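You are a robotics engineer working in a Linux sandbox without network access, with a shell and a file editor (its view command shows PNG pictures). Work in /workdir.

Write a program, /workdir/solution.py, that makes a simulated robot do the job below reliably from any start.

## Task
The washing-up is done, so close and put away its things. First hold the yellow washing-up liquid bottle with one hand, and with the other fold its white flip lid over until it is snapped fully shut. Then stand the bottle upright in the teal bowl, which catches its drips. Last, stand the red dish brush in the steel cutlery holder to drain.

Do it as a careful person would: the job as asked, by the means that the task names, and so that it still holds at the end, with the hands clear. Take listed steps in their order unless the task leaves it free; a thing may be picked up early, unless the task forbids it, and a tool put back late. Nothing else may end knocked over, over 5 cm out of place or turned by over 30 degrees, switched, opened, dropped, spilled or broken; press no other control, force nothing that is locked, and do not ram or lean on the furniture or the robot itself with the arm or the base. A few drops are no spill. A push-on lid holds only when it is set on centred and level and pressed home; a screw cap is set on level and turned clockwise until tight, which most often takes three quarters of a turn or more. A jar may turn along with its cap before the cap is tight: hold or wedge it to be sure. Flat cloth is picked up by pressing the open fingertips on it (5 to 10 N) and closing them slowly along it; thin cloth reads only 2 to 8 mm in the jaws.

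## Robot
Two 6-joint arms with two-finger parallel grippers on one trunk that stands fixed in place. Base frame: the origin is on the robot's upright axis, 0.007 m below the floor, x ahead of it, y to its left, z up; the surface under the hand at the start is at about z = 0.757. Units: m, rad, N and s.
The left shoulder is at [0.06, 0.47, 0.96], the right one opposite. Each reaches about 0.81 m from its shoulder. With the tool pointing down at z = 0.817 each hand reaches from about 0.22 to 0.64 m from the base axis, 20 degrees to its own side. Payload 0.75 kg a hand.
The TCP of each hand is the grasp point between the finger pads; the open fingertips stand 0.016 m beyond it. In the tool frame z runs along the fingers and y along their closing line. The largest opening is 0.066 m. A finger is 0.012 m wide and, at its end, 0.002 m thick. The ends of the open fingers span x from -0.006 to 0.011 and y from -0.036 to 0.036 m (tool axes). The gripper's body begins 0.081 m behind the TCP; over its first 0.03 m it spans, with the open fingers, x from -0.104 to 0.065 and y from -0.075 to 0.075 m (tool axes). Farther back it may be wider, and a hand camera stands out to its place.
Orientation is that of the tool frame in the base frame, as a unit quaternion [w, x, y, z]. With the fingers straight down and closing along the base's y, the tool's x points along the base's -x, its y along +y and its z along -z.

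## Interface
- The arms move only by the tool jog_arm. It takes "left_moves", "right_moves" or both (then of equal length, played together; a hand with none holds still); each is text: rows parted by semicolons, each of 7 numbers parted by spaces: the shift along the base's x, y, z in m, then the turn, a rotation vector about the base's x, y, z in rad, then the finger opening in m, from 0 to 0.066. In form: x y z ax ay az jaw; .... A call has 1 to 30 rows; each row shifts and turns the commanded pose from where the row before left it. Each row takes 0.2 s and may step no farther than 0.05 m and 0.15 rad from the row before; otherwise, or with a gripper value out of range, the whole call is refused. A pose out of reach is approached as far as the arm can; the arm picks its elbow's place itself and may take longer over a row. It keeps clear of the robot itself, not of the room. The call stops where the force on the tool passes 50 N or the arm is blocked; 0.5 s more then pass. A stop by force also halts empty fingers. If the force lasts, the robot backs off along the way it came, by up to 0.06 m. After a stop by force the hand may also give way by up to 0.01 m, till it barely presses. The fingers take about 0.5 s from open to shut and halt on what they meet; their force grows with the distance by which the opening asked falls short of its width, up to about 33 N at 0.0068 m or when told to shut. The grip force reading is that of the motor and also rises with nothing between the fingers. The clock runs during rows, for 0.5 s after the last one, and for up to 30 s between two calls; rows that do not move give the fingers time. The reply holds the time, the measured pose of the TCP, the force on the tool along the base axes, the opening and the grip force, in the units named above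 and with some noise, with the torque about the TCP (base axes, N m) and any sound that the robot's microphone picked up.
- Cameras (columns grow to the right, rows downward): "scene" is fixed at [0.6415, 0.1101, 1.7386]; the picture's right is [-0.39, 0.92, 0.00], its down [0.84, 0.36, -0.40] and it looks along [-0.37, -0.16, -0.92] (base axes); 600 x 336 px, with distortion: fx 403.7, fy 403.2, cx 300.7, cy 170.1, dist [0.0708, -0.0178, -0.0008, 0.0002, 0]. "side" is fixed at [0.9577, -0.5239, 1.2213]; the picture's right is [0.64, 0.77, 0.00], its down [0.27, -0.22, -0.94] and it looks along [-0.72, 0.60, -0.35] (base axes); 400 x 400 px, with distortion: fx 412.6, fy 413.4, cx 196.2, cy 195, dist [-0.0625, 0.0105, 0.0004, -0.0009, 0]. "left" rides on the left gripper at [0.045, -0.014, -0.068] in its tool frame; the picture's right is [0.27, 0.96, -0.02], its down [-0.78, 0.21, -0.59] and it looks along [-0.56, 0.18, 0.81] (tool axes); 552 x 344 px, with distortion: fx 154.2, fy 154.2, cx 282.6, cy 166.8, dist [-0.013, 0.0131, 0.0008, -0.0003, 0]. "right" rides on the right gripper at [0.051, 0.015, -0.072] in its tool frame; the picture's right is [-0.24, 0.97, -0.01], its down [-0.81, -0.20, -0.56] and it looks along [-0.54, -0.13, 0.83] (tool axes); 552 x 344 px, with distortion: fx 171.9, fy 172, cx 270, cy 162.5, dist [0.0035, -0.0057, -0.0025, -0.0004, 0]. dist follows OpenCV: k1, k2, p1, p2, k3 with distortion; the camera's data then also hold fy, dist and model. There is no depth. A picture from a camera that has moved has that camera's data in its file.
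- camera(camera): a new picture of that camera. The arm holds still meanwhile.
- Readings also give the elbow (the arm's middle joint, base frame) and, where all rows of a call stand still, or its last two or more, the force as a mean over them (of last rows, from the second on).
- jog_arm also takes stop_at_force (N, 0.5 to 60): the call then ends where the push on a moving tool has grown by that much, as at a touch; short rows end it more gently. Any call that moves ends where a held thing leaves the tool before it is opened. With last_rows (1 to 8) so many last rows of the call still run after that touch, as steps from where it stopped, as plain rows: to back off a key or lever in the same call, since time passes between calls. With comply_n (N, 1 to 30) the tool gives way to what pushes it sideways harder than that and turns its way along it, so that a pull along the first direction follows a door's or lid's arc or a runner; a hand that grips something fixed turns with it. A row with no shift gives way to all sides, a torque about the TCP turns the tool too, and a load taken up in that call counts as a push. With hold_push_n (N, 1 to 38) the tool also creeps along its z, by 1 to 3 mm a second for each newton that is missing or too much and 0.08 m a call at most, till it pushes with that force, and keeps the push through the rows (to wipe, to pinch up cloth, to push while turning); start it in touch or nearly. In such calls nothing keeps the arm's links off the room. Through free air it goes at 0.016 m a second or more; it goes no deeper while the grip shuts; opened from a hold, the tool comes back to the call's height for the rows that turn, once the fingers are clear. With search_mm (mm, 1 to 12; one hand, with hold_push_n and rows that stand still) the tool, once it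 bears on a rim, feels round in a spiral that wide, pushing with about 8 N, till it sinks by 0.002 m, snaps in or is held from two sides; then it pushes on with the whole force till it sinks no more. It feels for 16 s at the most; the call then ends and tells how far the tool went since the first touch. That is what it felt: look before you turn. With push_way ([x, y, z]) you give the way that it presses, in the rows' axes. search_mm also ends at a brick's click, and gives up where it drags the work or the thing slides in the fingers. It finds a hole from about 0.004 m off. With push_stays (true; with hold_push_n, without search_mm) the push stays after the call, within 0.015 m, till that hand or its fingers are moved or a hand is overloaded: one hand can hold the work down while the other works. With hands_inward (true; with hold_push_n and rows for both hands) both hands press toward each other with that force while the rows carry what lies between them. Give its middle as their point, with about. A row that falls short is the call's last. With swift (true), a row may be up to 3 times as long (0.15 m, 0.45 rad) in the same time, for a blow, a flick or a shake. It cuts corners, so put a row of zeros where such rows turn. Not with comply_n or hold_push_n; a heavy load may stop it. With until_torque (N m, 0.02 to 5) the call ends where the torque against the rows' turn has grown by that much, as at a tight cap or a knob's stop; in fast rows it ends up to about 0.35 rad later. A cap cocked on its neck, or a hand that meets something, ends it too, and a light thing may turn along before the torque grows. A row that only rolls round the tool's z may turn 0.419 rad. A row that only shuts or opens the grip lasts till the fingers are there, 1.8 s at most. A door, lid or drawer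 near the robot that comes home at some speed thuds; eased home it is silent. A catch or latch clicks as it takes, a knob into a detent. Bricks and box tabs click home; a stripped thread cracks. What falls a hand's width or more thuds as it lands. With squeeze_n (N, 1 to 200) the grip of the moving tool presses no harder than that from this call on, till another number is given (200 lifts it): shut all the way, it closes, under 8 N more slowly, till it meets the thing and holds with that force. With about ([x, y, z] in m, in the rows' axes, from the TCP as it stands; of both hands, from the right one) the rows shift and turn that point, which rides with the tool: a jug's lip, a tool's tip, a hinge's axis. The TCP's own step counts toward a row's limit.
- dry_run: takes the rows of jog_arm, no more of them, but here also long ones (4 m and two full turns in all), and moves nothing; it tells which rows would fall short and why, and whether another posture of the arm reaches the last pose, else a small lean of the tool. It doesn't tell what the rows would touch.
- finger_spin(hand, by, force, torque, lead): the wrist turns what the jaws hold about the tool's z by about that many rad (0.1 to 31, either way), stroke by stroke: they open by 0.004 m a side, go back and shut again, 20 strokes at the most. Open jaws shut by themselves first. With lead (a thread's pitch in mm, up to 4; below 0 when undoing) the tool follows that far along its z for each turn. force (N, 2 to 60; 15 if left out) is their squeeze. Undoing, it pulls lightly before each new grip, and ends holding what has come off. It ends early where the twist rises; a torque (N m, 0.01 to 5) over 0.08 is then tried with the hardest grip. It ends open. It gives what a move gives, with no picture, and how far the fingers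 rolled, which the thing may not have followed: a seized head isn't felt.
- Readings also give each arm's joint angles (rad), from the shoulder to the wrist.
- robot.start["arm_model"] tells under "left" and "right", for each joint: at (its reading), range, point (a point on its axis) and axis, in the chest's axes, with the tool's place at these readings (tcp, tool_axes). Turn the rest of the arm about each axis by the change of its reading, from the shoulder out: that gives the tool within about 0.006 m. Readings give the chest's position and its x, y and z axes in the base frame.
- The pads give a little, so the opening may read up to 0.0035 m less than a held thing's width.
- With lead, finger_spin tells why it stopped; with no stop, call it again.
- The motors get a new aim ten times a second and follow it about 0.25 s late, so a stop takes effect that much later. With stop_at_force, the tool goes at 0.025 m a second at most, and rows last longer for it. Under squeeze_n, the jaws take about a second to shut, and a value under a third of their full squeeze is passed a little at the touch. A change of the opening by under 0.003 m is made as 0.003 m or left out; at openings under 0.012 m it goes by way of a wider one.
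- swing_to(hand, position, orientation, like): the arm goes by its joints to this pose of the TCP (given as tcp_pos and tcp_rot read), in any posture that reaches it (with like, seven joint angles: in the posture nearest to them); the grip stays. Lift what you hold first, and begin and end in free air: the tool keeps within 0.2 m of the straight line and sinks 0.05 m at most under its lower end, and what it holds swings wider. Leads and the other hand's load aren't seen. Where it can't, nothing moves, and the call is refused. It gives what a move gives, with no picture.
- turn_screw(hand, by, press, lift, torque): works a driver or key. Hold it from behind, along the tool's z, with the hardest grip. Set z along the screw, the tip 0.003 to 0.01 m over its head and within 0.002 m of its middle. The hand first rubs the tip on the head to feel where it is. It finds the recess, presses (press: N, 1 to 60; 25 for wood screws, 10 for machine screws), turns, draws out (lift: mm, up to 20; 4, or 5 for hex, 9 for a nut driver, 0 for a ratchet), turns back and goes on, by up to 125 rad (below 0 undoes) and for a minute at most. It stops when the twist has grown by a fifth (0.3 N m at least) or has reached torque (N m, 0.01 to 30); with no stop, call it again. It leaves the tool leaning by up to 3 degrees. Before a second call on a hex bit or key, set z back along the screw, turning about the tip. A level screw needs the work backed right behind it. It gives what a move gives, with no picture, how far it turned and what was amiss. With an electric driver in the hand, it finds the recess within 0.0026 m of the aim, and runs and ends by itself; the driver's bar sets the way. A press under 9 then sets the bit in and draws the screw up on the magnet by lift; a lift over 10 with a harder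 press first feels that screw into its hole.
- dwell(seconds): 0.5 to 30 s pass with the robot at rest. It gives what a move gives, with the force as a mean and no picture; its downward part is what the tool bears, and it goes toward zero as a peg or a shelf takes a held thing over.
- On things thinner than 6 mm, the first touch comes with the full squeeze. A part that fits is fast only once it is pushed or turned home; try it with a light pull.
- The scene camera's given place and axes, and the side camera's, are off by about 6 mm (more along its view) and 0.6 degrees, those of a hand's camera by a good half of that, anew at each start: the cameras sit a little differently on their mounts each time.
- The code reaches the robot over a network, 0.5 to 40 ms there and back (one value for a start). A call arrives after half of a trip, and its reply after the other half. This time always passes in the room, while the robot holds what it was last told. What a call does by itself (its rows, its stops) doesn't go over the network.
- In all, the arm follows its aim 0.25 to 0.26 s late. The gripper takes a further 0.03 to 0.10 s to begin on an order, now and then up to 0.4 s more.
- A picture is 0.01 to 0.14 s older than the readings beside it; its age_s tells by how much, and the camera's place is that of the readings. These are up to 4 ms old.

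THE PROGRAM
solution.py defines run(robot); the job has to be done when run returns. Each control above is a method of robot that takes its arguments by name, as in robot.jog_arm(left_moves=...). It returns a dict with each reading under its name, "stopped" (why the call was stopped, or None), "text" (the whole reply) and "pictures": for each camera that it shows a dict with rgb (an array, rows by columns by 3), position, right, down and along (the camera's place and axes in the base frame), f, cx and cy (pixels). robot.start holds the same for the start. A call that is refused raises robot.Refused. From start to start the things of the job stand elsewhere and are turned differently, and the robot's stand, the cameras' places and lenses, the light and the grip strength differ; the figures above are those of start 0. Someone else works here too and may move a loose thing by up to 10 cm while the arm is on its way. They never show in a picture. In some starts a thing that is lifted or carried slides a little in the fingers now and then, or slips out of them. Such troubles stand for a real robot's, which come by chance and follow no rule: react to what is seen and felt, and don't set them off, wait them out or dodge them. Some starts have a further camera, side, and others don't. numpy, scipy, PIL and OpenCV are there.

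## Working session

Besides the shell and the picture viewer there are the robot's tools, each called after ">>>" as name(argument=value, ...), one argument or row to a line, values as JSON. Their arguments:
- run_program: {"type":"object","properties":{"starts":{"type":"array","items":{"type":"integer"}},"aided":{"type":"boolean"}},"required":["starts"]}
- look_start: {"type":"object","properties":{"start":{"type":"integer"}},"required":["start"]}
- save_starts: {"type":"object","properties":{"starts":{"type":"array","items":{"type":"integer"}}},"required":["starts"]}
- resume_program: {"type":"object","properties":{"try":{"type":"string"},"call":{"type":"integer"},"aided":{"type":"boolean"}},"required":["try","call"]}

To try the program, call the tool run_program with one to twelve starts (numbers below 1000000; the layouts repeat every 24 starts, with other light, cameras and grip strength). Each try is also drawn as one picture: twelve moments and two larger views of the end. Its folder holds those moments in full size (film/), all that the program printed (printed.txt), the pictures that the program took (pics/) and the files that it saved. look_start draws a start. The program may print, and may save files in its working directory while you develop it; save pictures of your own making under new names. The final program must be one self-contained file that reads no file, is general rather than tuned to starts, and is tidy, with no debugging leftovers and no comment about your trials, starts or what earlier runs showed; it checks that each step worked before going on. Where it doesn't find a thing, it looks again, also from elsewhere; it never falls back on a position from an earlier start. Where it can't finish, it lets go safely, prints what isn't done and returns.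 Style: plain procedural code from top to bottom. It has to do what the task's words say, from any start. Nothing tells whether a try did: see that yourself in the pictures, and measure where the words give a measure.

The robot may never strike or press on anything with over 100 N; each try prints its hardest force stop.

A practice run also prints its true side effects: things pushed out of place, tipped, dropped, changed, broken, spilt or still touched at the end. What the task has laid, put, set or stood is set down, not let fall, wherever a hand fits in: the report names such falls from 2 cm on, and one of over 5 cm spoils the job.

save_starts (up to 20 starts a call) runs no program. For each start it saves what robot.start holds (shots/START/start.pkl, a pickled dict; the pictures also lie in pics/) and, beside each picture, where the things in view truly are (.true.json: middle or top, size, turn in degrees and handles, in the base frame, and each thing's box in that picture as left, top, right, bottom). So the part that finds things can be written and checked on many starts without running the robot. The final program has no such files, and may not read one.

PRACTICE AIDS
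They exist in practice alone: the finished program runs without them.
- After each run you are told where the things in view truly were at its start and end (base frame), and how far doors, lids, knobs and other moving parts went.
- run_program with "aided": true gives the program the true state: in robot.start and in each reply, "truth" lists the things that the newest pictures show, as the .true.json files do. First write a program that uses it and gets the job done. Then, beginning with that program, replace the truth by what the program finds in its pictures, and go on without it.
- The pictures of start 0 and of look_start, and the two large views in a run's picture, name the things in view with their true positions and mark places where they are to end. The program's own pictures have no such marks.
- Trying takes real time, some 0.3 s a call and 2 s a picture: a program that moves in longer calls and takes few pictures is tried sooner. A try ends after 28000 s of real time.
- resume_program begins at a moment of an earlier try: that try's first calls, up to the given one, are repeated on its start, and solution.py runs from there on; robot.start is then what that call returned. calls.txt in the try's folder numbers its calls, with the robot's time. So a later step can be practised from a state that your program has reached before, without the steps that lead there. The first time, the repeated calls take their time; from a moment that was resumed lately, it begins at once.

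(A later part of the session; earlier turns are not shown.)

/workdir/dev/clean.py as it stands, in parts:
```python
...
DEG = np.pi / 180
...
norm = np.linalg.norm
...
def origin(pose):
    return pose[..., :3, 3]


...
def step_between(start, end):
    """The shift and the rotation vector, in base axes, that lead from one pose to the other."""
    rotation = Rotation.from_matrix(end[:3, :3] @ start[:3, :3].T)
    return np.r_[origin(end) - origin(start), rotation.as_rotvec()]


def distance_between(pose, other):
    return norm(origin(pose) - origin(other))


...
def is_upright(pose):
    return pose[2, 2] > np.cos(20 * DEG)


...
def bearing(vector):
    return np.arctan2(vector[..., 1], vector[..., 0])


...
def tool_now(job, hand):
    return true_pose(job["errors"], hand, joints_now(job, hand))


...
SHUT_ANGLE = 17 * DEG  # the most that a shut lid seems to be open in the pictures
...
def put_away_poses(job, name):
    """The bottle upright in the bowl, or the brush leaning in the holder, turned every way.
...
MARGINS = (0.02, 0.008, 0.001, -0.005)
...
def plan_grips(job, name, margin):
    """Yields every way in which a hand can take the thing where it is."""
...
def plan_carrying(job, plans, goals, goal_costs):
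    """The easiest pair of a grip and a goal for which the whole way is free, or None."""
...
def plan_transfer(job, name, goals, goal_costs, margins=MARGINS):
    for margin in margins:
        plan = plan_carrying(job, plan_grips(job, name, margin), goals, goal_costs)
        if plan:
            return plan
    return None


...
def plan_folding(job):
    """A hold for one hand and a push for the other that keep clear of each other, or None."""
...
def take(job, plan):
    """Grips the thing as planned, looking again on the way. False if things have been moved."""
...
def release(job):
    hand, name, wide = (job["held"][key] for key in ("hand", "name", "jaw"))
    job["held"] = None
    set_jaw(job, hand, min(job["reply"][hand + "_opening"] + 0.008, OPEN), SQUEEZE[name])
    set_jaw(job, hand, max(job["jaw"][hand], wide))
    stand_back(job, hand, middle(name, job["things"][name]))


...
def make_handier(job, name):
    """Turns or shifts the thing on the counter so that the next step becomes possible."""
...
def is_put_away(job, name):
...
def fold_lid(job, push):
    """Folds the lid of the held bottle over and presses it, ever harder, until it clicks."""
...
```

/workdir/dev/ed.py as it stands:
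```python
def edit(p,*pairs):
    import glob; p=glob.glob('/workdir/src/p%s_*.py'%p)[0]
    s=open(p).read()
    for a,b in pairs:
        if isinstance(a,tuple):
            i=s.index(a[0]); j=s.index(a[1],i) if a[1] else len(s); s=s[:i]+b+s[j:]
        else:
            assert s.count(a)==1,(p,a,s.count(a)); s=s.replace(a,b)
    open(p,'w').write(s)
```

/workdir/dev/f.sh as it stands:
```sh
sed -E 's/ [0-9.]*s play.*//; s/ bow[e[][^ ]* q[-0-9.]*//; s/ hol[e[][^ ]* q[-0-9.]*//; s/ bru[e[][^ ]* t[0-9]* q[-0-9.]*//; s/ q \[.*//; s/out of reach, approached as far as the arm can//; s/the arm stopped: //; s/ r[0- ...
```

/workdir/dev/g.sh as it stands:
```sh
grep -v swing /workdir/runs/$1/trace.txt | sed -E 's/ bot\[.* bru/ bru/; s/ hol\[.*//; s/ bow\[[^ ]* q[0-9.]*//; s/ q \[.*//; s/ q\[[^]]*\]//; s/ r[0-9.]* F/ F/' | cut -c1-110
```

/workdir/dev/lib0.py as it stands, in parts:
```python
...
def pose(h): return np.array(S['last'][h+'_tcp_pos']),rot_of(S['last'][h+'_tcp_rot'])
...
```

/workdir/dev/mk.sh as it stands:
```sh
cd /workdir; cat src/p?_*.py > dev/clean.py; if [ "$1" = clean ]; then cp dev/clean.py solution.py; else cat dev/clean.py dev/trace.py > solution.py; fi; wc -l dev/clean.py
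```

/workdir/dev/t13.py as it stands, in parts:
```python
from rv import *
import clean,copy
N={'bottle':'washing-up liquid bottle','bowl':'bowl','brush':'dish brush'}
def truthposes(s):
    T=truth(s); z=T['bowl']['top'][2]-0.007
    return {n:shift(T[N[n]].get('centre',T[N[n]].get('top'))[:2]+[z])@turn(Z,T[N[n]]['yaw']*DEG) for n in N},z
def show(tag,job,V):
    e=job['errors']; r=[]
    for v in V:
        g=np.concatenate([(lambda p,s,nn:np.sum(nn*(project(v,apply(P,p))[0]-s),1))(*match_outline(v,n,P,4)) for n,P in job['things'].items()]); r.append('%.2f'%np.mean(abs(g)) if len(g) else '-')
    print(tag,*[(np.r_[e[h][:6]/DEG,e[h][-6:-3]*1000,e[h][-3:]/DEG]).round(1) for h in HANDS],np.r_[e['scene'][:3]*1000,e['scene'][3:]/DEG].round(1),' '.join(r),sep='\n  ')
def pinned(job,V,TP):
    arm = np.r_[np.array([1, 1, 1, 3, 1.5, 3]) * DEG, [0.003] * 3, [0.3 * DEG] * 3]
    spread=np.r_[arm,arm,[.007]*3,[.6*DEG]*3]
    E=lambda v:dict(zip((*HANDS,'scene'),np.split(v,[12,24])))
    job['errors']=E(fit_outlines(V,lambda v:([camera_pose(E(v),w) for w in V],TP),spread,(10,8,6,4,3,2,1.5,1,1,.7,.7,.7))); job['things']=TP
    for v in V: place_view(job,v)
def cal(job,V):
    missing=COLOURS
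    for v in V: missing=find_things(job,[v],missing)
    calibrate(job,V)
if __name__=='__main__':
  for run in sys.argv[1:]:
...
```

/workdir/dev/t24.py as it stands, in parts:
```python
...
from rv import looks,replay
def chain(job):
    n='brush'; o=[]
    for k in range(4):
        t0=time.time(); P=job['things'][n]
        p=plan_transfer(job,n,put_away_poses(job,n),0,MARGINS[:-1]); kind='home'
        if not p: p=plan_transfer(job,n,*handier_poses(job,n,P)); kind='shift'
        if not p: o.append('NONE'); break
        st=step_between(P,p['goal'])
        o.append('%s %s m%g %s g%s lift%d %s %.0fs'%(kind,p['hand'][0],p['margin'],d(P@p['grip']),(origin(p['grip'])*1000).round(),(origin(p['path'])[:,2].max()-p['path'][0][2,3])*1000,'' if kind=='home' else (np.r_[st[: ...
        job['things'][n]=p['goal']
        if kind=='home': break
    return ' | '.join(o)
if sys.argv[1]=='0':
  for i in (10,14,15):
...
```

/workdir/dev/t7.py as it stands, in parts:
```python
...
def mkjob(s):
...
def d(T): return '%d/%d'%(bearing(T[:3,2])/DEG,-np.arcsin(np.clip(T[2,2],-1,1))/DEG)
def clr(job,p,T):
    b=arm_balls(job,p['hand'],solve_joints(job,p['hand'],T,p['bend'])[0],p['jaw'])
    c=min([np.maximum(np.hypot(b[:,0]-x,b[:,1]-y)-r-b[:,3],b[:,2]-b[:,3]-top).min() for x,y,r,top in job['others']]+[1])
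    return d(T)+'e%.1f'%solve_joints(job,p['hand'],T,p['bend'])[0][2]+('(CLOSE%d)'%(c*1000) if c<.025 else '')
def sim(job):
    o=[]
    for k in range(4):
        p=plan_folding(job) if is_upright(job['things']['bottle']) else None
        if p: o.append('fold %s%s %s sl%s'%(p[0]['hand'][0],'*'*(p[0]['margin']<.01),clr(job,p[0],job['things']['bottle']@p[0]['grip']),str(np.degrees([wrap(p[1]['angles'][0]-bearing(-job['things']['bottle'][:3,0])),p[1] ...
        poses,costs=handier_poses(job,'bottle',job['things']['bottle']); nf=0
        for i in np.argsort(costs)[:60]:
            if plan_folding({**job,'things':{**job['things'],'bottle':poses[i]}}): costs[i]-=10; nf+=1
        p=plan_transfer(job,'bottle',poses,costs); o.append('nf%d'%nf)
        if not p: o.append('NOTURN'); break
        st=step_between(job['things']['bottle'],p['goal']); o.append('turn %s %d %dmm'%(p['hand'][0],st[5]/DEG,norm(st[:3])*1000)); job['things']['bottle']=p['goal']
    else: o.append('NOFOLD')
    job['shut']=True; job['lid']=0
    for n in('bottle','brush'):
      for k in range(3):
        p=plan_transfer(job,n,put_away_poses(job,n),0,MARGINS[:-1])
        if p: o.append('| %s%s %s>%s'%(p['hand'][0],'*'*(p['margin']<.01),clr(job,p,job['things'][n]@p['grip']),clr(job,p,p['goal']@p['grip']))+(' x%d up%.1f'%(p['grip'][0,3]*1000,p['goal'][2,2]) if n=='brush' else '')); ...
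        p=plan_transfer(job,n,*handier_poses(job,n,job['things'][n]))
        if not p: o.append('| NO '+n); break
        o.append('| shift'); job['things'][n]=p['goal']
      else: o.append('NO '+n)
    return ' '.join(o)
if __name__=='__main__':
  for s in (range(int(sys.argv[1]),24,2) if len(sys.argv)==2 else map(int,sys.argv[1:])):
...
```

```bash
cd /workdir/dev; sh g.sh 023_start106 | grep -v "jaw . 0.066" | cut -c1-90 | head -90
```

```text
LOOK 0 231.9
PLAN brush None None
PLAN brush left b1 m-0.005 c6.5 [272,48,787]y-90
  jaw l 0.032 0.0318 0.1
LOOK 1 247.8
  move 254.0 l 2 [221,36,803] e [0,2,2] F [3,-2,5] o 0.0318
  move 254.7 l 1 [221,36,803] e [-1,0,-1] F [-9,16,3] o 0.0318
LOOK 2 255.7
  move 261.6 l 2 [250,47,1054] e [3,-5,-3] F [-11,14,-9] o 0.0318
LOOK 3 264.8
PLAN brush None None
PLAN brush right b1 m-0.005 c8.7 [266,-30,790]y-90
  jaw r 0.032 0.0318 0.0
LOOK 4 272.3
  move 278.9 r 2 [238,-20,803] e [-1,-1,0] F [5,7,3] o 0.0318
LOOK 5 279.9
  move 283.8 r 1 [217,-26,768] e [7,1,11] F [14,13,16] o 0.0311
  move 284.8 r 1 [217,-26,768] e [7,1,10] F [13,5,26] o 0.0307
  move 285.7 r 1 [217,-26,768] e [6,1,10] F [-1,-28,36] o 0.0303
  * 286.4 jog_arm {'right hand out of reach, approached as far as the arm can': "row 1 (ro
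  move 286.4 r 1 [217,-26,768] e [6,1,10] F [-1,-28,35] o 0.0303
  jaw r 0.0 0.0126 33.1
  move 289.6 r 8 [297,-67,792] e [-22,4,-13] F [5,19,9] o 0.0118
  move 291.2 r 1 [297,-67,788] e [3,-7,-8] F [-8,-7,3] o 0.0118
  move 292.3 r 1 [297,-67,788] e [4,-6,-7] F [-1,-5,-3] o 0.0118
  move 293.2 r 1 [297,-67,788] e [-2,-1,-6] F [-2,-5,-7] o 0.0115
  move 294.1 r 1 [297,-67,788] e [1,-1,-2] F [8,11,-9] o 0.0115
  move 295.0 r 2 [297,-67,778] e [0,2,5] F [8,7,4] o 0.0115
  jaw r 0.019 0.0192 0.0
  jaw r 0.032 0.0322 0.0
  move 301.5 r 2 [320,-65,1058] e [6,5,2] F [-20,-26,-13] o 0.0322
LOOK 6 305.2
PLAN brush left b1 m0.001 c5.0 [400,-173,873]y-32
  jaw l 0.036 0.0359 0.2
LOOK 7 312.8
  move 318.7 l 2 [292,46,803] e [-1,2,-1] F [-8,11,5] o 0.0359
  move 319.4 l 1 [292,46,803] e [0,0,-1] F [-11,12,5] o 0.0359
LOOK 8 320.4
  move 324.2 l 1 [284,25,770] e [2,2,5] F [-13,25,18] o 0.0348
  move 325.0 l 1 [284,25,770] e [2,2,4] F [-15,34,28] o 0.0337
  * 325.8 jog_arm {'stopped in row 1 (left hand)': 'the force on the tool passed its limit
  !! command the arm stopped: stopped in row 1 (left hand): the force on the tool passed i
  move 330.5 l 2 [299,67,1048] e [5,-2,1] F [-2,1,-10] o 0.0359
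LOOK 9 368.5
PLAN brush None None
PLAN brush left b1 m0.02 c4.9 [287,-20,791]y-90
  jaw l 0.045 0.0451 0.0
LOOK 10 380.9
  move 387.1 l 2 [286,51,801] e [-1,2,-1] F [-7,11,7] o 0.0451
  move 387.9 l 1 [286,51,801] e [-1,-1,0] F [-8,10,5] o 0.0451
LOOK 11 388.9
  move 392.4 l 1 [283,29,767] e [0,2,0] F [-6,12,7] o 0.0451
  jaw l 0.0 0.0222 32.9
  move 394.7 l 3 [297,35,794] e [-1,1,-5] F [-2,2,-8] o 0.0222
  move 395.4 l 1 [297,35,790] e [0,1,0] F [-1,3,-9] o 0.0222
  move 396.3 l 2 [297,35,780] e [2,-1,7] F [3,-1,5] o 0.0218
  jaw l 0.03 0.03 0.1
  jaw l 0.045 0.0451 0.0
  move 403.7 l 2 [296,68,1052] e [3,-3,-2] F [-1,1,-9] o 0.0451
LOOK 12 407.2
PLAN brush None None
PLAN brush right b1 m0.02 c6.8 [319,24,794]y-75
  jaw r 0.045 0.0451 0.1
LOOK 13 414.5
  move 420.9 r 2 [302,31,791] e [-1,-1,1] F [-10,-15,7] o 0.0451
LOOK 14 421.9
  move 425.2 r 1 [290,55,779] e [10,-2,12] F [-9,-18,19] o 0.0451
  move 426.5 r 1 [290,55,779] e [12,1,13] F [-2,-21,28] o 0.0451
  move 427.9 r 1 [290,55,779] e [9,2,13] F [18,-3,37] o 0.0451
  * 429.1 jog_arm {'stopped in row 2 (right hand)': 'the force on the tool passed its limi
  !! command the arm stopped: stopped in row 2 (right hand): the force on the tool passed 
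  move 436.1 r 2 [336,15,1034] e [8,8,1] F [-4,-2,-10] o 0.0451
LOOK 15 471.8
PLAN brush left b1 m0.008 c10.6 [401,-174,873]y-75
  jaw l 0.045 0.0451 0.1
LOOK 16 482.7
  move 488.6 l 2 [293,76,804] e [-2,2,-1] F [-6,11,7] o 0.0451
  move 489.2 l 1 [293,76,804] e [1,-1,1] F [-10,9,6] o 0.0451
LOOK 17 490.3
  move 494.1 l 1 [293,56,771] e [0,1,2] F [-10,18,14] o 0.0448
  move 494.8 l 1 [293,56,771] e [1,2,2] F [-16,25,22] o 0.044
  * 495.8 jog_arm {'stopped in row 1 (left hand)': 'the force on the tool passed its limit
  !! command the arm stopped: stopped in row 1 (left hand): the force on the tool passed i
  move 500.4 l 2 [296,98,1049] e [6,-2,1] F [-1,1,-9] o 0.0451
LOOK 18 537.0
PLAN brush left b1 m0.001 c15.5 [401,-174,873]y-75
  jaw l 0.036 0.0359 0.0
LOOK 19 548.0
  move 553.8 l 2 [294,75,804] e [-1,1,-1] F [-7,10,6] o 0.0359
LOOK 20 554.8
```

```bash
cd /workdir/dev; cat > e46.py <<'E'
from ed import edit
edit(4,
('''    """A hold for one hand and a push for the other that keep clear of each other, or None."""''','''    """A hold for one hand, with a push for the other that keeps clear of it, or None."""'''),
('''                return hold, push
    return None
''','''                return {**hold, "push": push, "cost": hold["cost"] + push["cost"]}
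    return None


def plan_step(job, name):
    """The plan for what is next to be done with the thing, or None."""
    if not job["shut"]:
        return plan_folding(job)
    return plan_transfer(job, name, put_away_poses(job, name), 0, MARGINS[:-1])
'''))
edit(5,
('''        if distance_between(tool_now(job, hand), corners[-1]) < 0.002:
''','''        resting = job["reply"][hand + "_force"][2] > 12
        if resting or distance_between(tool_now(job, hand), corners[-1]) < 0.002:
'''))
edit(6,
('''    for i in [] if job["shut"] else np.argsort(costs)[:60]:
        folding = plan_folding({**job, "things": {**job["things"], name: poses[i]}})
        if folding:
            costs[i] += sum(plan["cost"] for plan in folding) - 15
''','''    for i in np.argsort(costs)[:120:2]:
        plan = plan_step({**job, "things": {**job["things"], name: poses[i]}}, name)
        if plan:
            costs[i] += plan["cost"] - 100 * plan["margin"] - 15
'''),
('''    plans = plan_folding(job)
    if not plans:
        make_handier(job, "bottle")
    elif take(job, plans[0]):
        looked_shut = job["lid"] < SHUT_ANGLE
        fold_lid(job, plans[1])
''','''    plan = plan_step(job, "bottle")
    if not plan:
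        make_handier(job, "bottle")
    elif take(job, plan):
        looked_shut = job["lid"] < SHUT_ANGLE
        fold_lid(job, plan["push"])
'''),
('plan = plan_transfer(job, name, put_away_poses(job, name), 0, MARGINS[:-1])','plan = plan_step(job, name)'))
E
python3 e46.py; sh mk.sh; python3 - <<'E'
s=open('/workdir/dev/t7.py').read()
a=s.index('def sim(job):'); b=s.index("if __name__")
s=s[:a]+'''import clean
def handier(job,n):
    got=[]; clean.take=lambda job,p: got.append(p)
    try: make_handier(job,n)
    except RuntimeError: return None
    return got[0]
def sim(job,steps=('bottle','bottle','brush')):
    o=[]
    for n in steps:
      for k in range(3):
        P=job['things'][n]; p=plan_step(job,n)
        if p: break
        p=handier(job,n)
        if not p: break
        st=step_between(P,p['goal']); o.append('| SHIFT %s m%g %ddeg %dmm'%(p['hand'][0],p['margin'],st[5]/DEG,norm(st[:3])*1000)); job['things'][n]=p['goal']; p=None
      if not p: o.append('| NO '+n)
      elif 'push' in p: o.append('| fold %s%s %s'%(p['hand'][0],'*'*(p['margin']<.01),clr(job,p,P@p['grip'])))
      else: o.append('| %s%s %s>%s'%(p['hand'][0],'*'*(p['margin']<.01),clr(job,p,P@p['grip']),clr(job,p,p['goal']@p['grip']))); job['things'][n]=p['goal']
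      job['shut']=True; job['lid']=0
    return ' '.join(o)
'''+s[b:]
open('/workdir/dev/t7.py','w').write(s)
s=open('/workdir/dev/t24.py').read()
a=s.index('def chain'); b=s.index("if sys.argv")
open('/workdir/dev/t24.py','w').write(s[:a]+"def chain(job):\n    t0=time.time(); return sim(job,['brush'])+' %.0fs'%(time.time()-t0)\n"+s[b:])
E
(timeout 560 python3 -u t7.py 0 1 6 11 19 21 23 > /tmp/o0 2>&1 & timeout 560 python3 -u t24.py 0 > /tmp/o1 2>&1; wait); cat /tmp/o0 /tmp/o1; cat ../runs/019_*/trace.txt | grep move | grep -oE 'F \[[^]]*' | cut -d, -f3 | sort -n | uniq -c | tail -12 | tr '\n' ' '
```

```text
1366 dev/clean.py
0 | SHIFT r m0.02 -66deg 39mm | fold l -19/10e1.3 | l -19/10e1.3>7/9e1.9 | r* 84/90e2.1>-7/5e2.1 26s
1 | SHIFT l m0.02 2deg 80mm | fold r 54/18e1.7 | l -9/9e1.9>11/10e2.3 | r* 119/72e1.6>-21/23e1.8 31s
6 | SHIFT r m0.02 60deg 130mm | fold l -62/10e1.4 | r -21/10e1.9>7/9e1.6 | r 85/89e1.9>-19/5e2.2 19s
11 | fold r 18/10e1.3 | l -6/9e1.7>23/9e2.3 | SHIFT r m0.02 -2deg 39mm | r* 0/90e1.2>-19/5e1.8 64s
19 | SHIFT l m0.02 83deg 40mm | fold r 17/9e1.4 | l -6/9e1.6>0/9e2.3 | r 101/75e2.2>-12/20e1.7 32s
21 | SHIFT l m0.02 -79deg 40mm | fold l -18/9e1.7 | l -2/18e1.5>-8/18e2.4 | r -106/54e1.4>-29/19e2.0 30s
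23 | SHIFT r m0.02 83deg 130mm | fold r 32/9e2.2 | l -16/9e1.2>7/10e1.8 | r 114/54e2.3>-18/19e2.0 28s
Traceback (most recent call last):
  File "/workdir/dev/t24.py", line 7, in <module>
    job,V=replay(looks('019_start106')[i]); take_in(job,V,THINGS); print(i,origin(job['things']['brush'])*1000,chain(job))
                                                                                                               ~~~~~^^^^^
  File "/workdir/dev/t24.py", line 4, in chain
    t0=time.time(); return sim(job,['brush'])+' %.0fs'%(time.time()-t0)
                           ~~~^^^^^^^^^^^^^^^
  File "/workdir/dev/t7.py", line 40, in sim
    else: o.append('| %s%s %s>%s'%(p['hand'][0],'*'*(p['margin']<.01),clr(job,p,P@p['grip']),clr(job,p,p['goal']@p['grip']))); job['things'][n]=p['goal']
                                                                      ~~~^^^^^^^^^^^^^^^^^^^
  File "/workdir/dev/t7.py", line 21, in clr
    c=min([np.maximum(np.hypot(b[:,0]-x,b[:,1]-y)-r-b[:,3],b[:,2]-b[:,3]-top).min() for x,y,r,top in job['others']]+[1])
                                                                                                     ~~~^^^^^^^^^^
KeyError: 'others'
     29 2      23 3      57 4      50 5      54 6      14 7       4 8       1 9       1 11       2 12       3 13       1 17 
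```

```bash
cd /workdir/dev; sed -i "s/job\['others'\]\]+/job.get('others',[])]+/" t7.py; (timeout 570 python3 -u t24.py 0 > /tmp/o1 2>&1 & python3 - <<'E'
from t7 import *
job=mkjob(11); print({n:(origin(p)*1000,bearing(p[:3,0])/DEG) for n,p in job['things'].items()})
sim(job,('bottle','bottle'))
for m in MARGINS:
    G=list(plan_grips(job,'brush',m)); p=plan_carrying(job,G,put_away_poses(job,'brush'),0)
    print(m,len(G),p and (p['hand'],origin(p['grip'])*1000,d(job['things']['brush']@p['grip']),p['cost']))
E
wait); cat /tmp/o1
```

```text
{'bottle': (array([447.,  63., 748.]), np.float64(42.0)), 'bowl': (array([332., 255., 748.]), np.float64(99.0)), 'brush': (array([ 383., -105.,  748.]), np.float64(-178.0)), 'holder': (array([ 418., -207.,  748.]), np.float64(116.00000000000001))}
0.02 44 None
0.008 88 None
0.001 110 None
-0.005 750 ('right', array([-16.1,  -0.5,  25.1]), '-30/72', np.float64(3.425211790297758))
10 [ 228.98 -102.45  752.08] | r* -173/70e1.6>-24/11e1.8 1s
14 [183.41   9.3  780.6 ] | SHIFT r m-0.005 -6deg 91mm | r* 0/84e1.2>-26/6e1.7 96s
15 [181.49   6.36 777.41] | SHIFT r m-0.005 -5deg 93mm | r* 0/85e1.2>-16/9e1.8 112s
0.215 -0.183 99 0 | r* -171/70e2.1>-14/0e2.1 0s
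0.197 -0.1 92 0 | SHIFT r m-0.005 -2deg 127mm | r 89/90e1.7>-19/5e2.0 58s
0.197 0.1 -88 180 | SHIFT l m-0.005 12deg 124mm | r* 105/75e1.3>-35/-20e1.6 36s
0.19 -0.1 -90 -90 | SHIFT r m0.001 -15deg 103mm | r 75/90e1.3>-23/16e1.9 51s
0.23 -0.15 110 0 | r* -160/70e1.9>-23/11e2.2 0s
0.27 -0.1 90 180 | r 179/80e1.9>-29/-2e2.2 1s
0.27 -0.1 90 140 | r 42/90e1.9>-16/8e2.1 1s
```

```bash
cd /workdir/runs; for r in 019_start98 019_start118; do n=$(grep -n "PLAN brush" $r/trace.txt | head -1 | cut -d: -f1); sed -n "$((n-24)),${n}p" $r/trace.txt | grep -v swing | sed -E 's/ bru\[.* lid/ lid/; s/ q \[.*//; s/ [0-9.]*s play/ play/' | cut -c1-130; echo; done; grep -B4 -A3 "no way there" 019_start100/trace.txt | cut -c1-200
```

```text
  jaw l 0.066 0.0658 0.1
LOOK 6 116.0 bot[419,-1,845]y-157 t0 q0.99 bow[409,154,762] q0.94 lid 5  play [-2,-2,-1] [0,0,0]
  move 121.8 l 2 [384,4,920] e [-1,1,1] r0.3 F [-6,15,4] o 0.0658
LOOK 7 122.8 bot[419,-1,845]y-159 t0 q1.00 bow[408,154,762] q0.90 lid 5  play [-2,-2,0] [0,0,0]
  move 126.6 l 1 [422,-1,907] e [-1,0,-1] r0.3 F [-6,16,5] o 0.0658
  jaw l 0.0 0.0348 8.5
  move 134.2 l 18 [411,154,1025] e [0,-3,-4] r0.7 F [8,-16,-8] o 0.0331
LOOK 8 137.2 bot[408,152,956]y-134 t0 q0.84 bow[409,154,762] q0.96 lid 5  play [0,-1,0] [0,0,1]
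  move 141.0 l 9 [413,155,1028] e [-1,0,2] r0.5 F [1,-6,1] o 0.0331
  move 145.7 l 1 [413,155,926] e [0,4,4] r0.6 F [4,-3,4] o 0.0331
  move 147.2 l 1 [413,155,926] e [-2,-2,-1] r0.4 F [-5,12,1] o 0.0325
  move 148.2 l 1 [413,155,926] e [0,0,-2] r0.5 F [-3,6,-9] o 0.0316
  move 149.0 l 1 [413,155,926] e [1,1,-1] r0.4 F [-1,2,-11] o 0.031
  move 150.1 l 2 [413,155,916] e [-1,-1,3] r0.6 F [3,-4,2] o 0.0307
LOOK 9 151.2 bot[400,152,849]y-132 t2 q0.93 bow[409,154,762] q0.99 lid 5  play [-2,-2,-3] [0,0,0]
  jaw l 0.039 0.0389 0.8
  jaw l 0.066 0.0658 0.1
  move 157.6 l 2 [343,156,1016] e [1,-2,4] r0.3 F [0,0,-9] o 0.0658
  move 162.5 r 2 [348,-84,1049] e [0,0,-5] r1.0 F [0,1,-9] o 0.0658
LOOK 10 165.3 bot[398,151,852]y-137 t0 q1.00 bow[409,154,762] q0.94 lid 5  play [-1,1,0] [0,0,0]
PLAN brush right b1 m0.008 c2.6 q[ 1.1  0.8  1.2  0.2  1.2 -0.5] [461,-161,875]y-140

  move 117.8 l 1 [384,-118,901] e [0,0,-3] r0.5 F [2,-7,-7] o 0.0655
  move 118.5 l 1 [384,-118,901] e [1,1,-2] r0.3 F [5,-16,-10] o 0.0655
LOOK 7 119.5 bot[410,-145,831]y116 t0 q0.89 bow[382,212,748] q0.93 lid 0  play [0,1,-3] [0,0,0]
  move 123.5 l 1 [412,-146,894] e [-1,0,8] r1.1 F [-11,19,5] o 0.0655
  move 124.4 l 1 [412,-146,894] e [0,1,-2] r0.2 F [-9,19,6] o 0.0655
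  move 125.5 l 1 [412,-146,894] e [-1,-1,-1] r0.4 F [-6,11,2] o 0.0655
  move 126.3 l 1 [412,-146,894] e [1,0,0] r0.4 F [7,-16,-4] o 0.0655
  jaw l 0.0 0.0335 10.2
  move 135.8 l 25 [385,212,1011] e [1,-5,9] r0.8 F [6,-13,-9] o 0.0324
LOOK 8 138.8 bot[386,205,956]y160 t4 q0.95 bow[383,212,748] q1.00 lid 0  play [-1,-2,0] [-1,1,0]
  move 142.8 l 9 [386,212,1014] e [0,1,4] r0.6 F [-1,-3,3] o 0.0304
  move 147.6 l 1 [386,212,912] e [-3,1,1] r0.5 F [0,-3,2] o 0.0293
  move 148.4 l 1 [386,212,912] e [0,1,-1] r0.3 F [-8,9,2] o 0.0289
  move 149.3 l 1 [386,212,912] e [0,1,0] r0.2 F [-4,10,4] o 0.0289
  move 150.8 l 2 [386,212,902] e [2,-2,4] r0.6 F [-3,10,5] o 0.0281
LOOK 9 151.8 bot[367,217,835]y161 t6 q0.99 bow[383,212,748] q0.97 lid 0  play [-2,-1,-3] [-1,1,0]
  jaw l 0.036 0.0359 0.4
  jaw l 0.066 0.0659 0.0
  move 158.1 l 2 [320,222,998] e [1,0,-2] r0.5 F [1,1,-10] o 0.0659
  move 163.1 r 2 [277,-11,1036] e [1,1,-2] r0.5 F [0,0,-9] o 0.0659
LOOK 10 165.8 bot[366,220,838]y163 t0 q1.00 bow[383,209,749] q0.95 lid 0  play [0,0,1] [0,-1,1]
PLAN brush right b1 m0.008 c1.3 q[ 0.8  0.4  2.1 -0.   0.6 -0.8] [466,-237,862]y-116

  * 137.1 jog_arm {'stopped in row 14 (left hand)': 'the held thing left the tool; the commanded pose is now the measured one'}
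  !! command the arm stopped: stopped in row 14 (left hand): the held thing left the tool; the commanded pose is now the measured one
  jaw l 0.012 0.0125 0.0
  jaw l 0.066 0.0655 0.1
  !! command it found no way there; nothing moved
  swing 143.4 l [199,282,1081] dq0.7
  jaw l 0.066 0.0655 0.0
  swing 145.2 r [207,-282,1076] dq0.8
```

```bash
cd /workdir/dev; cat > e47.py <<'E'
from ed import edit
edit(1,('''def is_upright(pose):
    return pose[2, 2] > np.cos(20 * DEG)''','''def is_upright(pose, tolerance=20 * DEG):
    return pose[2, 2] > np.cos(tolerance)'''))
edit(6,
('''    for _ in range(4):
        aimed_at''','''    for tolerance in np.radians([4, 6, 8, 10]):
        aimed_at'''),
('''            if is_put_away(job, name):
                release(job)
''','''            steady = name == "brush" or is_upright(job["things"][name], tolerance)
            if steady and is_put_away(job, name):
                release(job)
'''))
E
python3 e47.py; sh mk.sh
```

```text
1367 dev/clean.py
```

>>> run_program(
  starts=[192,194,195,198,199,202,203,204,207,208,213,215],
)

```text
start 192: the program ran to its end; ended at 289 s after 184 calls; force stops 0; side effects: none; picture: runs/024_start192/film.png
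truly, at the start (base frame, m): washing-up liquid bottle middle [0.406, -0.101, 0.847], turned -9.0 degrees; flip lid middle [0.439, -0.106, 0.947], turned to 144.8 degrees (shut 0.0, open 150.0); bowl top [0.485, 0.163, 0.764], turned 56.0 degrees; dish brush middle [0.284, -0.151, 0.777], turned 84.0 degrees; spoon holder top [0.433, -0.244, 0.761], turned 35.0 degrees; steel spoon holder middle [0.433, -0.244, 0.815], turned 35.0 degrees; teal bowl middle [0.485, 0.163, 0.795], turned 56.0 degrees; flask cup middle [0.578, -0.399, 0.989], turned -92.0 degrees; vacuum flask middle [0.578, -0.399, 0.884], turned -92.0 degrees; big wash pot middle [0.383, -0.488, 0.82], turned -135.0 degrees; steel wok turner middle [0.479, -0.503, 0.858], turned 170.0 degrees
truly, at the end (base frame, m): washing-up liquid bottle middle [0.484, 0.168, 0.854]; flip lid middle [0.484, 0.168, 0.95], turned to 0.0 degrees (shut 0.0, open 150.0); dish brush middle [0.427, -0.211, 0.871], turned -86.0 degrees; big wash pot middle [0.383, -0.488, 0.82], turned -135.0 degrees; steel spoon holder middle [0.433, -0.244, 0.815], turned 35.0 degrees; flask cup middle [0.578, -0.399, 0.989], turned -92.0 degrees; steel wok turner middle [0.479, -0.503, 0.858], turned 170.0 degrees; vacuum flask middle [0.578, -0.399, 0.884], turned -92.0 degrees; teal bowl middle [0.485, 0.163, 0.795], turned 56.0 degrees
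truly, parts that move: flip lid turns from 0 (shut) to 150 (open) degrees: 144.8 at the start, -0 to 144.8 on the way, 0 at the end; soap dispenser pump slides from 0 (shut) to 13 (open) mm: -0 at the start, -0 to -0 on the way, -0 at the end; blue tap lever turns from 0 (shut) to 90 (open) degrees: 0 at the start, 0 to 0 on the way, 0 at the end
Done: shut the lid; stand the bottle in the bowl; stand the brush in the holder

start 194: the program ran to its end; ended at 227 s after 163 calls; force stops 0; side effects: none; picture: runs/024_start194/film.png
truly, at the start (base frame, m): washing-up liquid bottle middle [0.423, -0.001, 0.849], turned -159.0 degrees; flip lid middle [0.391, -0.013, 0.947], turned to 150.0 degrees (shut 0.0, open 150.0); bowl top [0.413, 0.154, 0.766], turned -8.0 degrees; dish brush middle [0.245, -0.019, 0.778], turned -90.0 degrees; spoon holder top [0.418, -0.176, 0.763], turned -32.0 degrees; steel spoon holder middle [0.418, -0.176, 0.816], turned -32.0 degrees; teal bowl middle [0.413, 0.154, 0.796], turned -8.0 degrees; steel wok turner middle [0.466, -0.471, 0.859], turned -152.0 degrees; tumbler middle [0.6, -0.326, 0.805], turned 14.0 degrees
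truly, at the end (base frame, m): washing-up liquid bottle middle [0.408, 0.155, 0.856]; flip lid middle [0.409, 0.155, 0.951], turned to 0.0 degrees (shut 0.0, open 150.0); bowl top [0.413, 0.154, 0.766], turned -8.0 degrees; dish brush middle [0.436, -0.143, 0.883], turned -129.0 degrees; spoon holder top [0.419, -0.176, 0.763], turned -32.0 degrees; steel spoon holder middle [0.419, -0.176, 0.816], turned -32.0 degrees; steel wok turner middle [0.466, -0.471, 0.859], turned -152.0 degrees; big wash pot middle [0.381, -0.517, 0.822], turned -98.0 degrees; teal bowl middle [0.413, 0.154, 0.796], turned -8.0 degrees
truly, parts that move: flip lid turns from 0 (shut) to 150 (open) degrees: 150 at the start, -0 to 150 on the way, 0 at the end; blue tap lever turns from 0 (shut) to 90 (open) degrees: 0 at the start, 0 to 0 on the way, 0 at the end
Done: shut the lid; stand the bottle in the bowl; stand the brush in the holder

start 195: the program ran to its end; ended at 258 s after 188 calls; force stops 0; side effects: none; picture: runs/024_start195/film.png
truly, at the start (base frame, m): washing-up liquid bottle middle [0.459, -0.002, 0.836], turned -123.0 degrees; flip lid middle [0.441, -0.031, 0.935], turned to 150.0 degrees (shut 0.0, open 150.0); bowl top [0.529, 0.246, 0.753], turned -138.0 degrees; dish brush middle [0.327, -0.003, 0.766], turned 102.0 degrees; spoon holder top [0.457, -0.167, 0.75], turned -179.0 degrees; steel spoon holder middle [0.457, -0.167, 0.804], turned -179.0 degrees; steel wok turner middle [0.469, -0.409, 0.847], turned -134.0 degrees; teal bowl middle [0.529, 0.246, 0.783], turned -138.0 degrees; big wash pot middle [0.403, -0.479, 0.809], turned -80.0 degrees; blue scouring sponge middle [0.617, -0.204, 0.756]
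truly, at the end (base frame, m): washing-up liquid bottle middle [0.537, 0.251, 0.843]; flip lid middle [0.537, 0.252, 0.938], turned to 0.0 degrees (shut 0.0, open 150.0); dish brush middle [0.454, -0.128, 0.87], turned -86.0 degrees; spoon holder top [0.457, -0.167, 0.75], turned -179.0 degrees; steel wok turner middle [0.469, -0.409, 0.847], turned -134.0 degrees; big wash pot middle [0.403, -0.479, 0.809], turned -80.0 degrees; steel spoon holder middle [0.457, -0.167, 0.804], turned -179.0 degrees; teal bowl middle [0.529, 0.245, 0.783], turned -138.0 degrees
truly, parts that move: flip lid turns from 0 (shut) to 150 (open) degrees: 150 at the start, -0 to 150 on the way, 0 at the end; blue tap lever turns from 0 (shut) to 90 (open) degrees: 0 at the start, 0 to 0 on the way, 0 at the end
Done: shut the lid; stand the bottle in the bowl; stand the brush in the holder

start 198: the program ran to its end; ended at 282 s after 189 calls; force stops 0; side effects: none; picture: runs/024_start198/film.png
truly, at the start (base frame, m): washing-up liquid bottle middle [0.493, -0.17, 0.837], turned 150.0 degrees; flip lid middle [0.464, -0.153, 0.936], turned to 150.0 degrees (shut 0.0, open 150.0); bowl top [0.418, -0.008, 0.754], turned 90.0 degrees; dish brush middle [0.29, -0.092, 0.767], turned 85.0 degrees; spoon holder top [0.416, -0.333, 0.751], turned 41.0 degrees; teal bowl middle [0.418, -0.008, 0.785], turned 90.0 degrees; flask cup middle [0.596, -0.458, 0.979], turned 33.0 degrees; blue tap lever middle [0.334, -0.7, 1.199], turned to 0.0 degrees (shut 0.0, open 90.0); steel spoon holder middle [0.416, -0.333, 0.805], turned 41.0 degrees
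truly, at the end (base frame, m): washing-up liquid bottle middle [0.419, -0.009, 0.844]; flip lid middle [0.42, -0.009, 0.94], turned to 0.0 degrees (shut 0.0, open 150.0); dish brush middle [0.436, -0.299, 0.872], turned -125.0 degrees; spoon holder top [0.416, -0.333, 0.751], turned 41.0 degrees; steel spoon holder middle [0.416, -0.333, 0.805], turned 41.0 degrees; big wash pot middle [0.375, -0.556, 0.81], turned -143.0 degrees; steel wok turner middle [0.467, -0.583, 0.848], turned 163.0 degrees; flask cup middle [0.596, -0.458, 0.979], turned 33.0 degrees; blue tap lever middle [0.334, -0.7, 1.199], turned to 0.0 degrees (shut 0.0, open 90.0); vacuum flask middle [0.596, -0.458, 0.874], turned 33.0 degrees
truly, parts that move: flip lid turns from 0 (shut) to 150 (open) degrees: 150 at the start, 0 to 150 on the way, 0 at the end; blue tap lever turns from 0 (shut) to 90 (open) degrees: 0 at the start, 0 to 0 on the way, 0 at the end
Done: shut the lid; stand the bottle in the bowl; stand the brush in the holder

start 199: the program ran to its end; ended at 228 s after 164 calls; force stops 0; side effects: none; picture: runs/024_start199/film.png
truly, at the start (base frame, m): washing-up liquid bottle middle [0.442, -0.026, 0.843], turned -133.0 degrees; flip lid middle [0.419, -0.051, 0.942], turned to 150.0 degrees (shut 0.0, open 150.0); bowl top [0.406, 0.213, 0.76], turned 72.0 degrees; dish brush middle [0.305, -0.04, 0.773], turned -84.0 degrees; spoon holder top [0.462, -0.223, 0.757], turned -4.0 degrees; steel spoon holder middle [0.462, -0.223, 0.811], turned -4.0 degrees; teal bowl middle [0.406, 0.213, 0.79], turned 72.0 degrees; flask cup middle [0.614, -0.306, 0.985], turned 19.0 degrees; vacuum flask middle [0.614, -0.306, 0.88], turned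 19.0 degrees; big wash pot middle [0.474, -0.462, 0.816], turned -121.0 degrees; steel wok turner middle [0.571, -0.454, 0.854], turned -176.0 degrees
truly, at the end (base frame, m): washing-up liquid bottle middle [0.411, 0.218, 0.85]; flip lid middle [0.411, 0.219, 0.945], turned to 0.0 degrees (shut 0.0, open 150.0); bowl top [0.406, 0.213, 0.76], turned 72.0 degrees; dish brush middle [0.439, -0.193, 0.865], turned -49.0 degrees; teal bowl middle [0.406, 0.213, 0.79], turned 72.0 degrees; steel spoon holder middle [0.46, -0.219, 0.811], turned -3.0 degrees; flask cup middle [0.614, -0.306, 0.985], turned 19.0 degrees; big wash pot middle [0.474, -0.462, 0.816], turned -121.0 degrees; steel wok turner middle [0.571, -0.454, 0.854], turned -176.0 degrees; vacuum flask middle [0.614, -0.306, 0.88], turned 19.0 degrees
truly, parts that move: flip lid turns from 0 (shut) to 150 (open) degrees: 150 at the start, -0 to 150 on the way, 0 at the end; blue tap lever turns from 0 (shut) to 90 (open) degrees: 0 at the start, 0 to 0 on the way, 0 at the end
Done: shut the lid; stand the bottle in the bowl; stand the brush in the holder

start 202: the program ran to its end; ended at 304 s after 217 calls; force stops 0; side effects: none; picture: runs/024_start202/film.png
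truly, at the start (base frame, m): washing-up liquid bottle middle [0.453, -0.105, 0.842], turned 75.0 degrees; flip lid middle [0.461, -0.072, 0.941], turned to 150.0 degrees (shut 0.0, open 150.0); bowl top [0.474, 0.14, 0.759], turned -86.0 degrees; dish brush middle [0.231, -0.103, 0.772], turned -83.0 degrees; spoon holder top [0.429, -0.212, 0.756], turned 22.0 degrees; steel spoon holder middle [0.429, -0.212, 0.81], turned 22.0 degrees; teal bowl middle [0.474, 0.14, 0.79], turned -86.0 degrees; steel wok turner middle [0.506, -0.508, 0.853], turned -158.0 degrees; blue scouring sponge middle [0.614, -0.252, 0.762]
truly, at the end (base frame, m): washing-up liquid bottle middle [0.483, 0.13, 0.85]; flip lid middle [0.483, 0.13, 0.945], turned to 0.0 degrees (shut 0.0, open 150.0); dish brush middle [0.451, -0.191, 0.866], turned -141.0 degrees; spoon holder top [0.428, -0.213, 0.756], turned 22.0 degrees; steel spoon holder middle [0.428, -0.213, 0.81], turned 22.0 degrees; steel wok turner middle [0.506, -0.508, 0.853], turned -158.0 degrees; big wash pot middle [0.417, -0.545, 0.816], turned -104.0 degrees; teal bowl middle [0.474, 0.14, 0.79], turned -86.0 degrees; tumbler middle [0.588, -0.378, 0.798], turned 136.0 degrees
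truly, parts that move: flip lid turns from 0 (shut) to 150 (open) degrees: 150 at the start, 0 to 150 on the way, 0 at the end; blue tap lever turns from 0 (shut) to 90 (open) degrees: 0 at the start, 0 to 0 on the way, 0 at the end
Done: shut the lid; stand the bottle in the bowl; stand the brush in the holder

start 203: the program ran to its end; ended at 309 s after 197 calls; force stops 0; side effects: none; picture: runs/024_start203/film.png
truly, at the start (base frame, m): washing-up liquid bottle middle [0.447, 0.063, 0.838], turned 42.0 degrees; flip lid middle [0.471, 0.084, 0.939], turned to 139.9 degrees (shut 0.0, open 150.0); bowl top [0.332, 0.255, 0.755], turned 99.0 degrees; dish brush middle [0.383, -0.105, 0.768], turned -178.0 degrees; spoon holder top [0.418, -0.207, 0.752], turned 116.0 degrees; steel spoon holder middle [0.418, -0.207, 0.806], turned 116.0 degrees; teal bowl middle [0.332, 0.255, 0.785], turned 99.0 degrees; soap dispenser pump middle [0.587, -0.35, 0.906], slid to -0.0 (shut 0.0, open 0.013)
truly, at the end (base frame, m): washing-up liquid bottle middle [0.33, 0.256, 0.845]; flip lid middle [0.33, 0.255, 0.94], turned to 0.0 degrees (shut 0.0, open 150.0); bowl top [0.332, 0.255, 0.755], turned 99.0 degrees; dish brush middle [0.444, -0.177, 0.872], turned -137.0 degrees; spoon holder top [0.418, -0.207, 0.752], turned 116.0 degrees; teal bowl middle [0.332, 0.255, 0.785], turned 99.0 degrees; steel spoon holder middle [0.418, -0.207, 0.806], turned 116.0 degrees; soap dispenser pump middle [0.587, -0.35, 0.906], slid to -0.0 (shut 0.0, open 0.013); big wash pot middle [0.458, -0.531, 0.811], turned -122.0 degrees; steel wok turner middle [0.554, -0.524, 0.849], turned -177.0 degrees; soap dispenser middle [0.597, -0.351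, 0.817], turned -4.0 degrees
truly, parts that move: flip lid turns from 0 (shut) to 150 (open) degrees: 139.9 at the start, 0 to 139.9 on the way, 0 at the end; soap dispenser pump slides from 0 (shut) to 13 (open) mm: -0 at the start, -0 to -0 on the way, -0 at the end; blue tap lever turns from 0 (shut) to 90 (open) degrees: 0 at the start, 0 to 0 on the way, 0 at the end
Done: shut the lid; stand the bottle in the bowl; stand the brush in the holder

start 204: the program ran to its end; ended at 225 s after 168 calls; force stops 0; side effects: none; picture: runs/024_start204/film.png
truly, at the start (base frame, m): washing-up liquid bottle middle [0.49, 0.015, 0.837], turned -156.0 degrees; flip lid middle [0.46, 0.002, 0.938], turned to 140.6 degrees (shut 0.0, open 150.0); bowl top [0.673, 0.133, 0.754], turned -159.0 degrees; dish brush middle [0.37, -0.12, 0.767], turned -93.0 degrees; spoon holder top [0.548, -0.178, 0.751], turned 44.0 degrees; steel spoon holder middle [0.548, -0.178, 0.805], turned 44.0 degrees
truly, at the end (base frame, m): washing-up liquid bottle middle [0.668, 0.142, 0.844]; flip lid middle [0.668, 0.143, 0.939], turned to 0.0 degrees (shut 0.0, open 150.0); dish brush middle [0.514, -0.173, 0.861], turned -4.0 degrees; big wash pot middle [0.527, -0.481, 0.81], turned -149.0 degrees; steel spoon holder middle [0.548, -0.178, 0.805], turned 44.0 degrees; steel wok turner middle [0.617, -0.518, 0.848], turned 157.0 degrees
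truly, parts that move: flip lid turns from 0 (shut) to 150 (open) degrees: 140.6 at the start, 0 to 140.6 on the way, 0 at the end; blue tap lever turns from 0 (shut) to 90 (open) degrees: 0 at the start, 0 to 0 on the way, 0 at the end
Done: shut the lid; stand the bottle in the bowl; stand the brush in the holder

start 207: the program ran to its end; ended at 225 s after 168 calls; force stops 0; side effects: none; picture: runs/024_start207/film.png
truly, at the start (base frame, m): washing-up liquid bottle middle [0.483, 0.035, 0.845], turned 133.0 degrees; flip lid middle [0.459, 0.06, 0.943], turned to 150.0 degrees (shut 0.0, open 150.0); bowl top [0.364, 0.153, 0.762], turned -21.0 degrees; dish brush middle [0.306, -0.04, 0.774], turned 52.0 degrees; spoon holder top [0.38, -0.239, 0.759], turned 127.0 degrees; steel spoon holder middle [0.38, -0.239, 0.812], turned 127.0 degrees; teal bowl middle [0.364, 0.153, 0.792], turned -21.0 degrees
truly, at the end (base frame, m): washing-up liquid bottle middle [0.363, 0.152, 0.852]; flip lid middle [0.364, 0.152, 0.947], turned to 0.0 degrees (shut 0.0, open 150.0); bowl top [0.364, 0.153, 0.762], turned -21.0 degrees; dish brush middle [0.407, -0.21, 0.879], turned -140.0 degrees; spoon holder top [0.38, -0.239, 0.759], turned 127.0 degrees; steel spoon holder middle [0.38, -0.239, 0.812], turned 127.0 degrees; teal bowl middle [0.364, 0.153, 0.792], turned -21.0 degrees; soap dispenser pump middle [0.59, -0.385, 0.913], slid to -0.0 (shut 0.0, open 0.013); big wash pot middle [0.458, -0.579, 0.818], turned -111.0 degrees; steel wok turner middle [0.551, -0.554, 0.856], turned -166.0 degrees; soap dispenser middle [0.582, -0.379, 0.823], turned 144.0 degrees
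truly, parts that move: flip lid turns from 0 (shut) to 150 (open) degrees: 150 at the start, 0 to 150 on the way, 0 at the end; soap dispenser pump slides from 0 (shut) to 13 (open) mm: -0 at the start, -0 to -0 on the way, -0 at the end; blue tap lever turns from 0 (shut) to 90 (open) degrees: 0 at the start, 0 to 0 on the way, 0 at the end
Done: shut the lid; stand the bottle in the bowl; stand the brush in the holder

start 208: the program ran to its end; ended at 229 s after 167 calls; force stops 0; side effects: none; picture: runs/024_start208/film.png
truly, at the start (base frame, m): washing-up liquid bottle middle [0.429, -0.046, 0.848], turned -129.0 degrees; flip lid middle [0.408, -0.072, 0.948], turned to 147.0 degrees (shut 0.0, open 150.0); bowl top [0.441, 0.29, 0.765], turned 12.0 degrees; dish brush middle [0.334, -0.199, 0.778], turned 89.0 degrees; spoon holder top [0.441, -0.191, 0.762], turned 131.0 degrees; steel spoon holder middle [0.441, -0.191, 0.816], turned 131.0 degrees; teal bowl middle [0.441, 0.29, 0.796], turned 12.0 degrees
truly, at the end (base frame, m): washing-up liquid bottle middle [0.443, 0.289, 0.856]; flip lid middle [0.443, 0.29, 0.951], turned to 0.0 degrees (shut 0.0, open 150.0); bowl top [0.441, 0.29, 0.765], turned 12.0 degrees; dish brush middle [0.413, -0.175, 0.87], turned -33.0 degrees; spoon holder top [0.441, -0.191, 0.762], turned 131.0 degrees; steel spoon holder middle [0.441, -0.191, 0.816], turned 131.0 degrees; teal bowl middle [0.441, 0.29, 0.796], turned 12.0 degrees; big wash pot middle [0.434, -0.602, 0.822], turned -124.0 degrees
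truly, parts that move: flip lid turns from 0 (shut) to 150 (open) degrees: 147 at the start, 0 to 147 on the way, 0 at the end
Done: shut the lid; stand the bottle in the bowl; stand the brush in the holder

start 213: the program ran to its end; ended at 306 s after 211 calls; force stops 0; side effects: none; picture: runs/024_start213/film.png
truly, at the start (base frame, m): washing-up liquid bottle middle [0.449, -0.025, 0.832], turned -11.0 degrees; flip lid middle [0.482, -0.031, 0.93], turned to 150.0 degrees (shut 0.0, open 150.0); bowl top [0.262, 0.167, 0.749], turned -83.0 degrees; dish brush middle [0.276, -0.165, 0.762], turned -76.0 degrees; teal bowl middle [0.262, 0.167, 0.779], turned -83.0 degrees; steel spoon holder middle [0.442, -0.256, 0.799], turned 84.0 degrees
truly, at the end (base frame, m): washing-up liquid bottle middle [0.257, 0.166, 0.839]; flip lid middle [0.257, 0.167, 0.934], turned to 0.0 degrees (shut 0.0, open 150.0); bowl top [0.262, 0.167, 0.749], turned -83.0 degrees; dish brush middle [0.449, -0.225, 0.855], turned -104.0 degrees; teal bowl middle [0.262, 0.167, 0.779], turned -83.0 degrees; steel spoon holder middle [0.442, -0.256, 0.799], turned 84.0 degrees; steel wok turner middle [0.49, -0.465, 0.843], turned -134.0 degrees; big wash pot middle [0.423, -0.535, 0.805], turned -80.0 degrees
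truly, parts that move: flip lid turns from 0 (shut) to 150 (open) degrees: 150 at the start, 0 to 150 on the way, 0 at the end; blue tap lever turns from 0 (shut) to 90 (open) degrees: 0 at the start, 0 to 0 on the way, 0 at the end
Done: shut the lid; stand the bottle in the bowl; stand the brush in the holder

start 215: the program ran to its end; ended at 299 s after 193 calls; force stops 0; side effects: none; picture: runs/024_start215/film.png
truly, at the start (base frame, m): washing-up liquid bottle middle [0.385, -0.212, 0.849], turned 37.0 degrees; flip lid middle [0.411, -0.192, 0.949], turned to 143.9 degrees (shut 0.0, open 150.0); bowl top [0.453, 0.13, 0.766], turned -82.0 degrees; dish brush middle [0.272, -0.176, 0.779], turned 84.0 degrees; spoon holder top [0.518, -0.241, 0.763], turned -83.0 degrees; blue tap lever middle [0.338, -0.66, 1.211], turned to 0.0 degrees (shut 0.0, open 90.0); steel spoon holder middle [0.518, -0.241, 0.816], turned -83.0 degrees; big wash pot middle [0.405, -0.541, 0.822], turned -142.0 degrees; steel wok turner middle [0.497, -0.567, 0.86], turned 163.0 degrees; soap dispenser pump middle [0.653, 0.2, 0.917], slid to -0.0 (shut 0.0, open 0.013); tumbler middle [0.611, -0.435, 0.805], turned 30.0 degrees
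truly, at the end (base frame, m): washing-up liquid bottle middle [0.46, 0.124, 0.856]; flip lid middle [0.461, 0.124, 0.951], turned to 0.0 degrees (shut 0.0, open 150.0); dish brush middle [0.482, -0.239, 0.879], turned 4.0 degrees; spoon holder top [0.518, -0.241, 0.763], turned -83.0 degrees; blue tap lever middle [0.338, -0.66, 1.211], turned to 0.0 degrees (shut 0.0, open 90.0); big wash pot middle [0.405, -0.541, 0.822], turned -142.0 degrees; steel wok turner middle [0.497, -0.567, 0.86], turned 163.0 degrees; steel spoon holder middle [0.518, -0.241, 0.816], turned -83.0 degrees; teal bowl middle [0.453, 0.13, 0.796], turned -82.0 degrees; tumbler middle [0.611, -0.435, 0.805], turned 30.0 degrees
truly, parts that move: flip lid turns from 0 (shut) to 150 (open) degrees: 143.9 at the start, 0 to 143.9 on the way, 0 at the end; blue tap lever turns from 0 (shut) to 90 (open) degrees: 0 at the start, 0 to 0 on the way, 0 at the end; soap dispenser pump slides from 0 (shut) to 13 (open) mm: -0 at the start, -0 to -0 on the way, -0 at the end
Done: shut the lid; stand the bottle in the bowl; stand the brush in the holder
```

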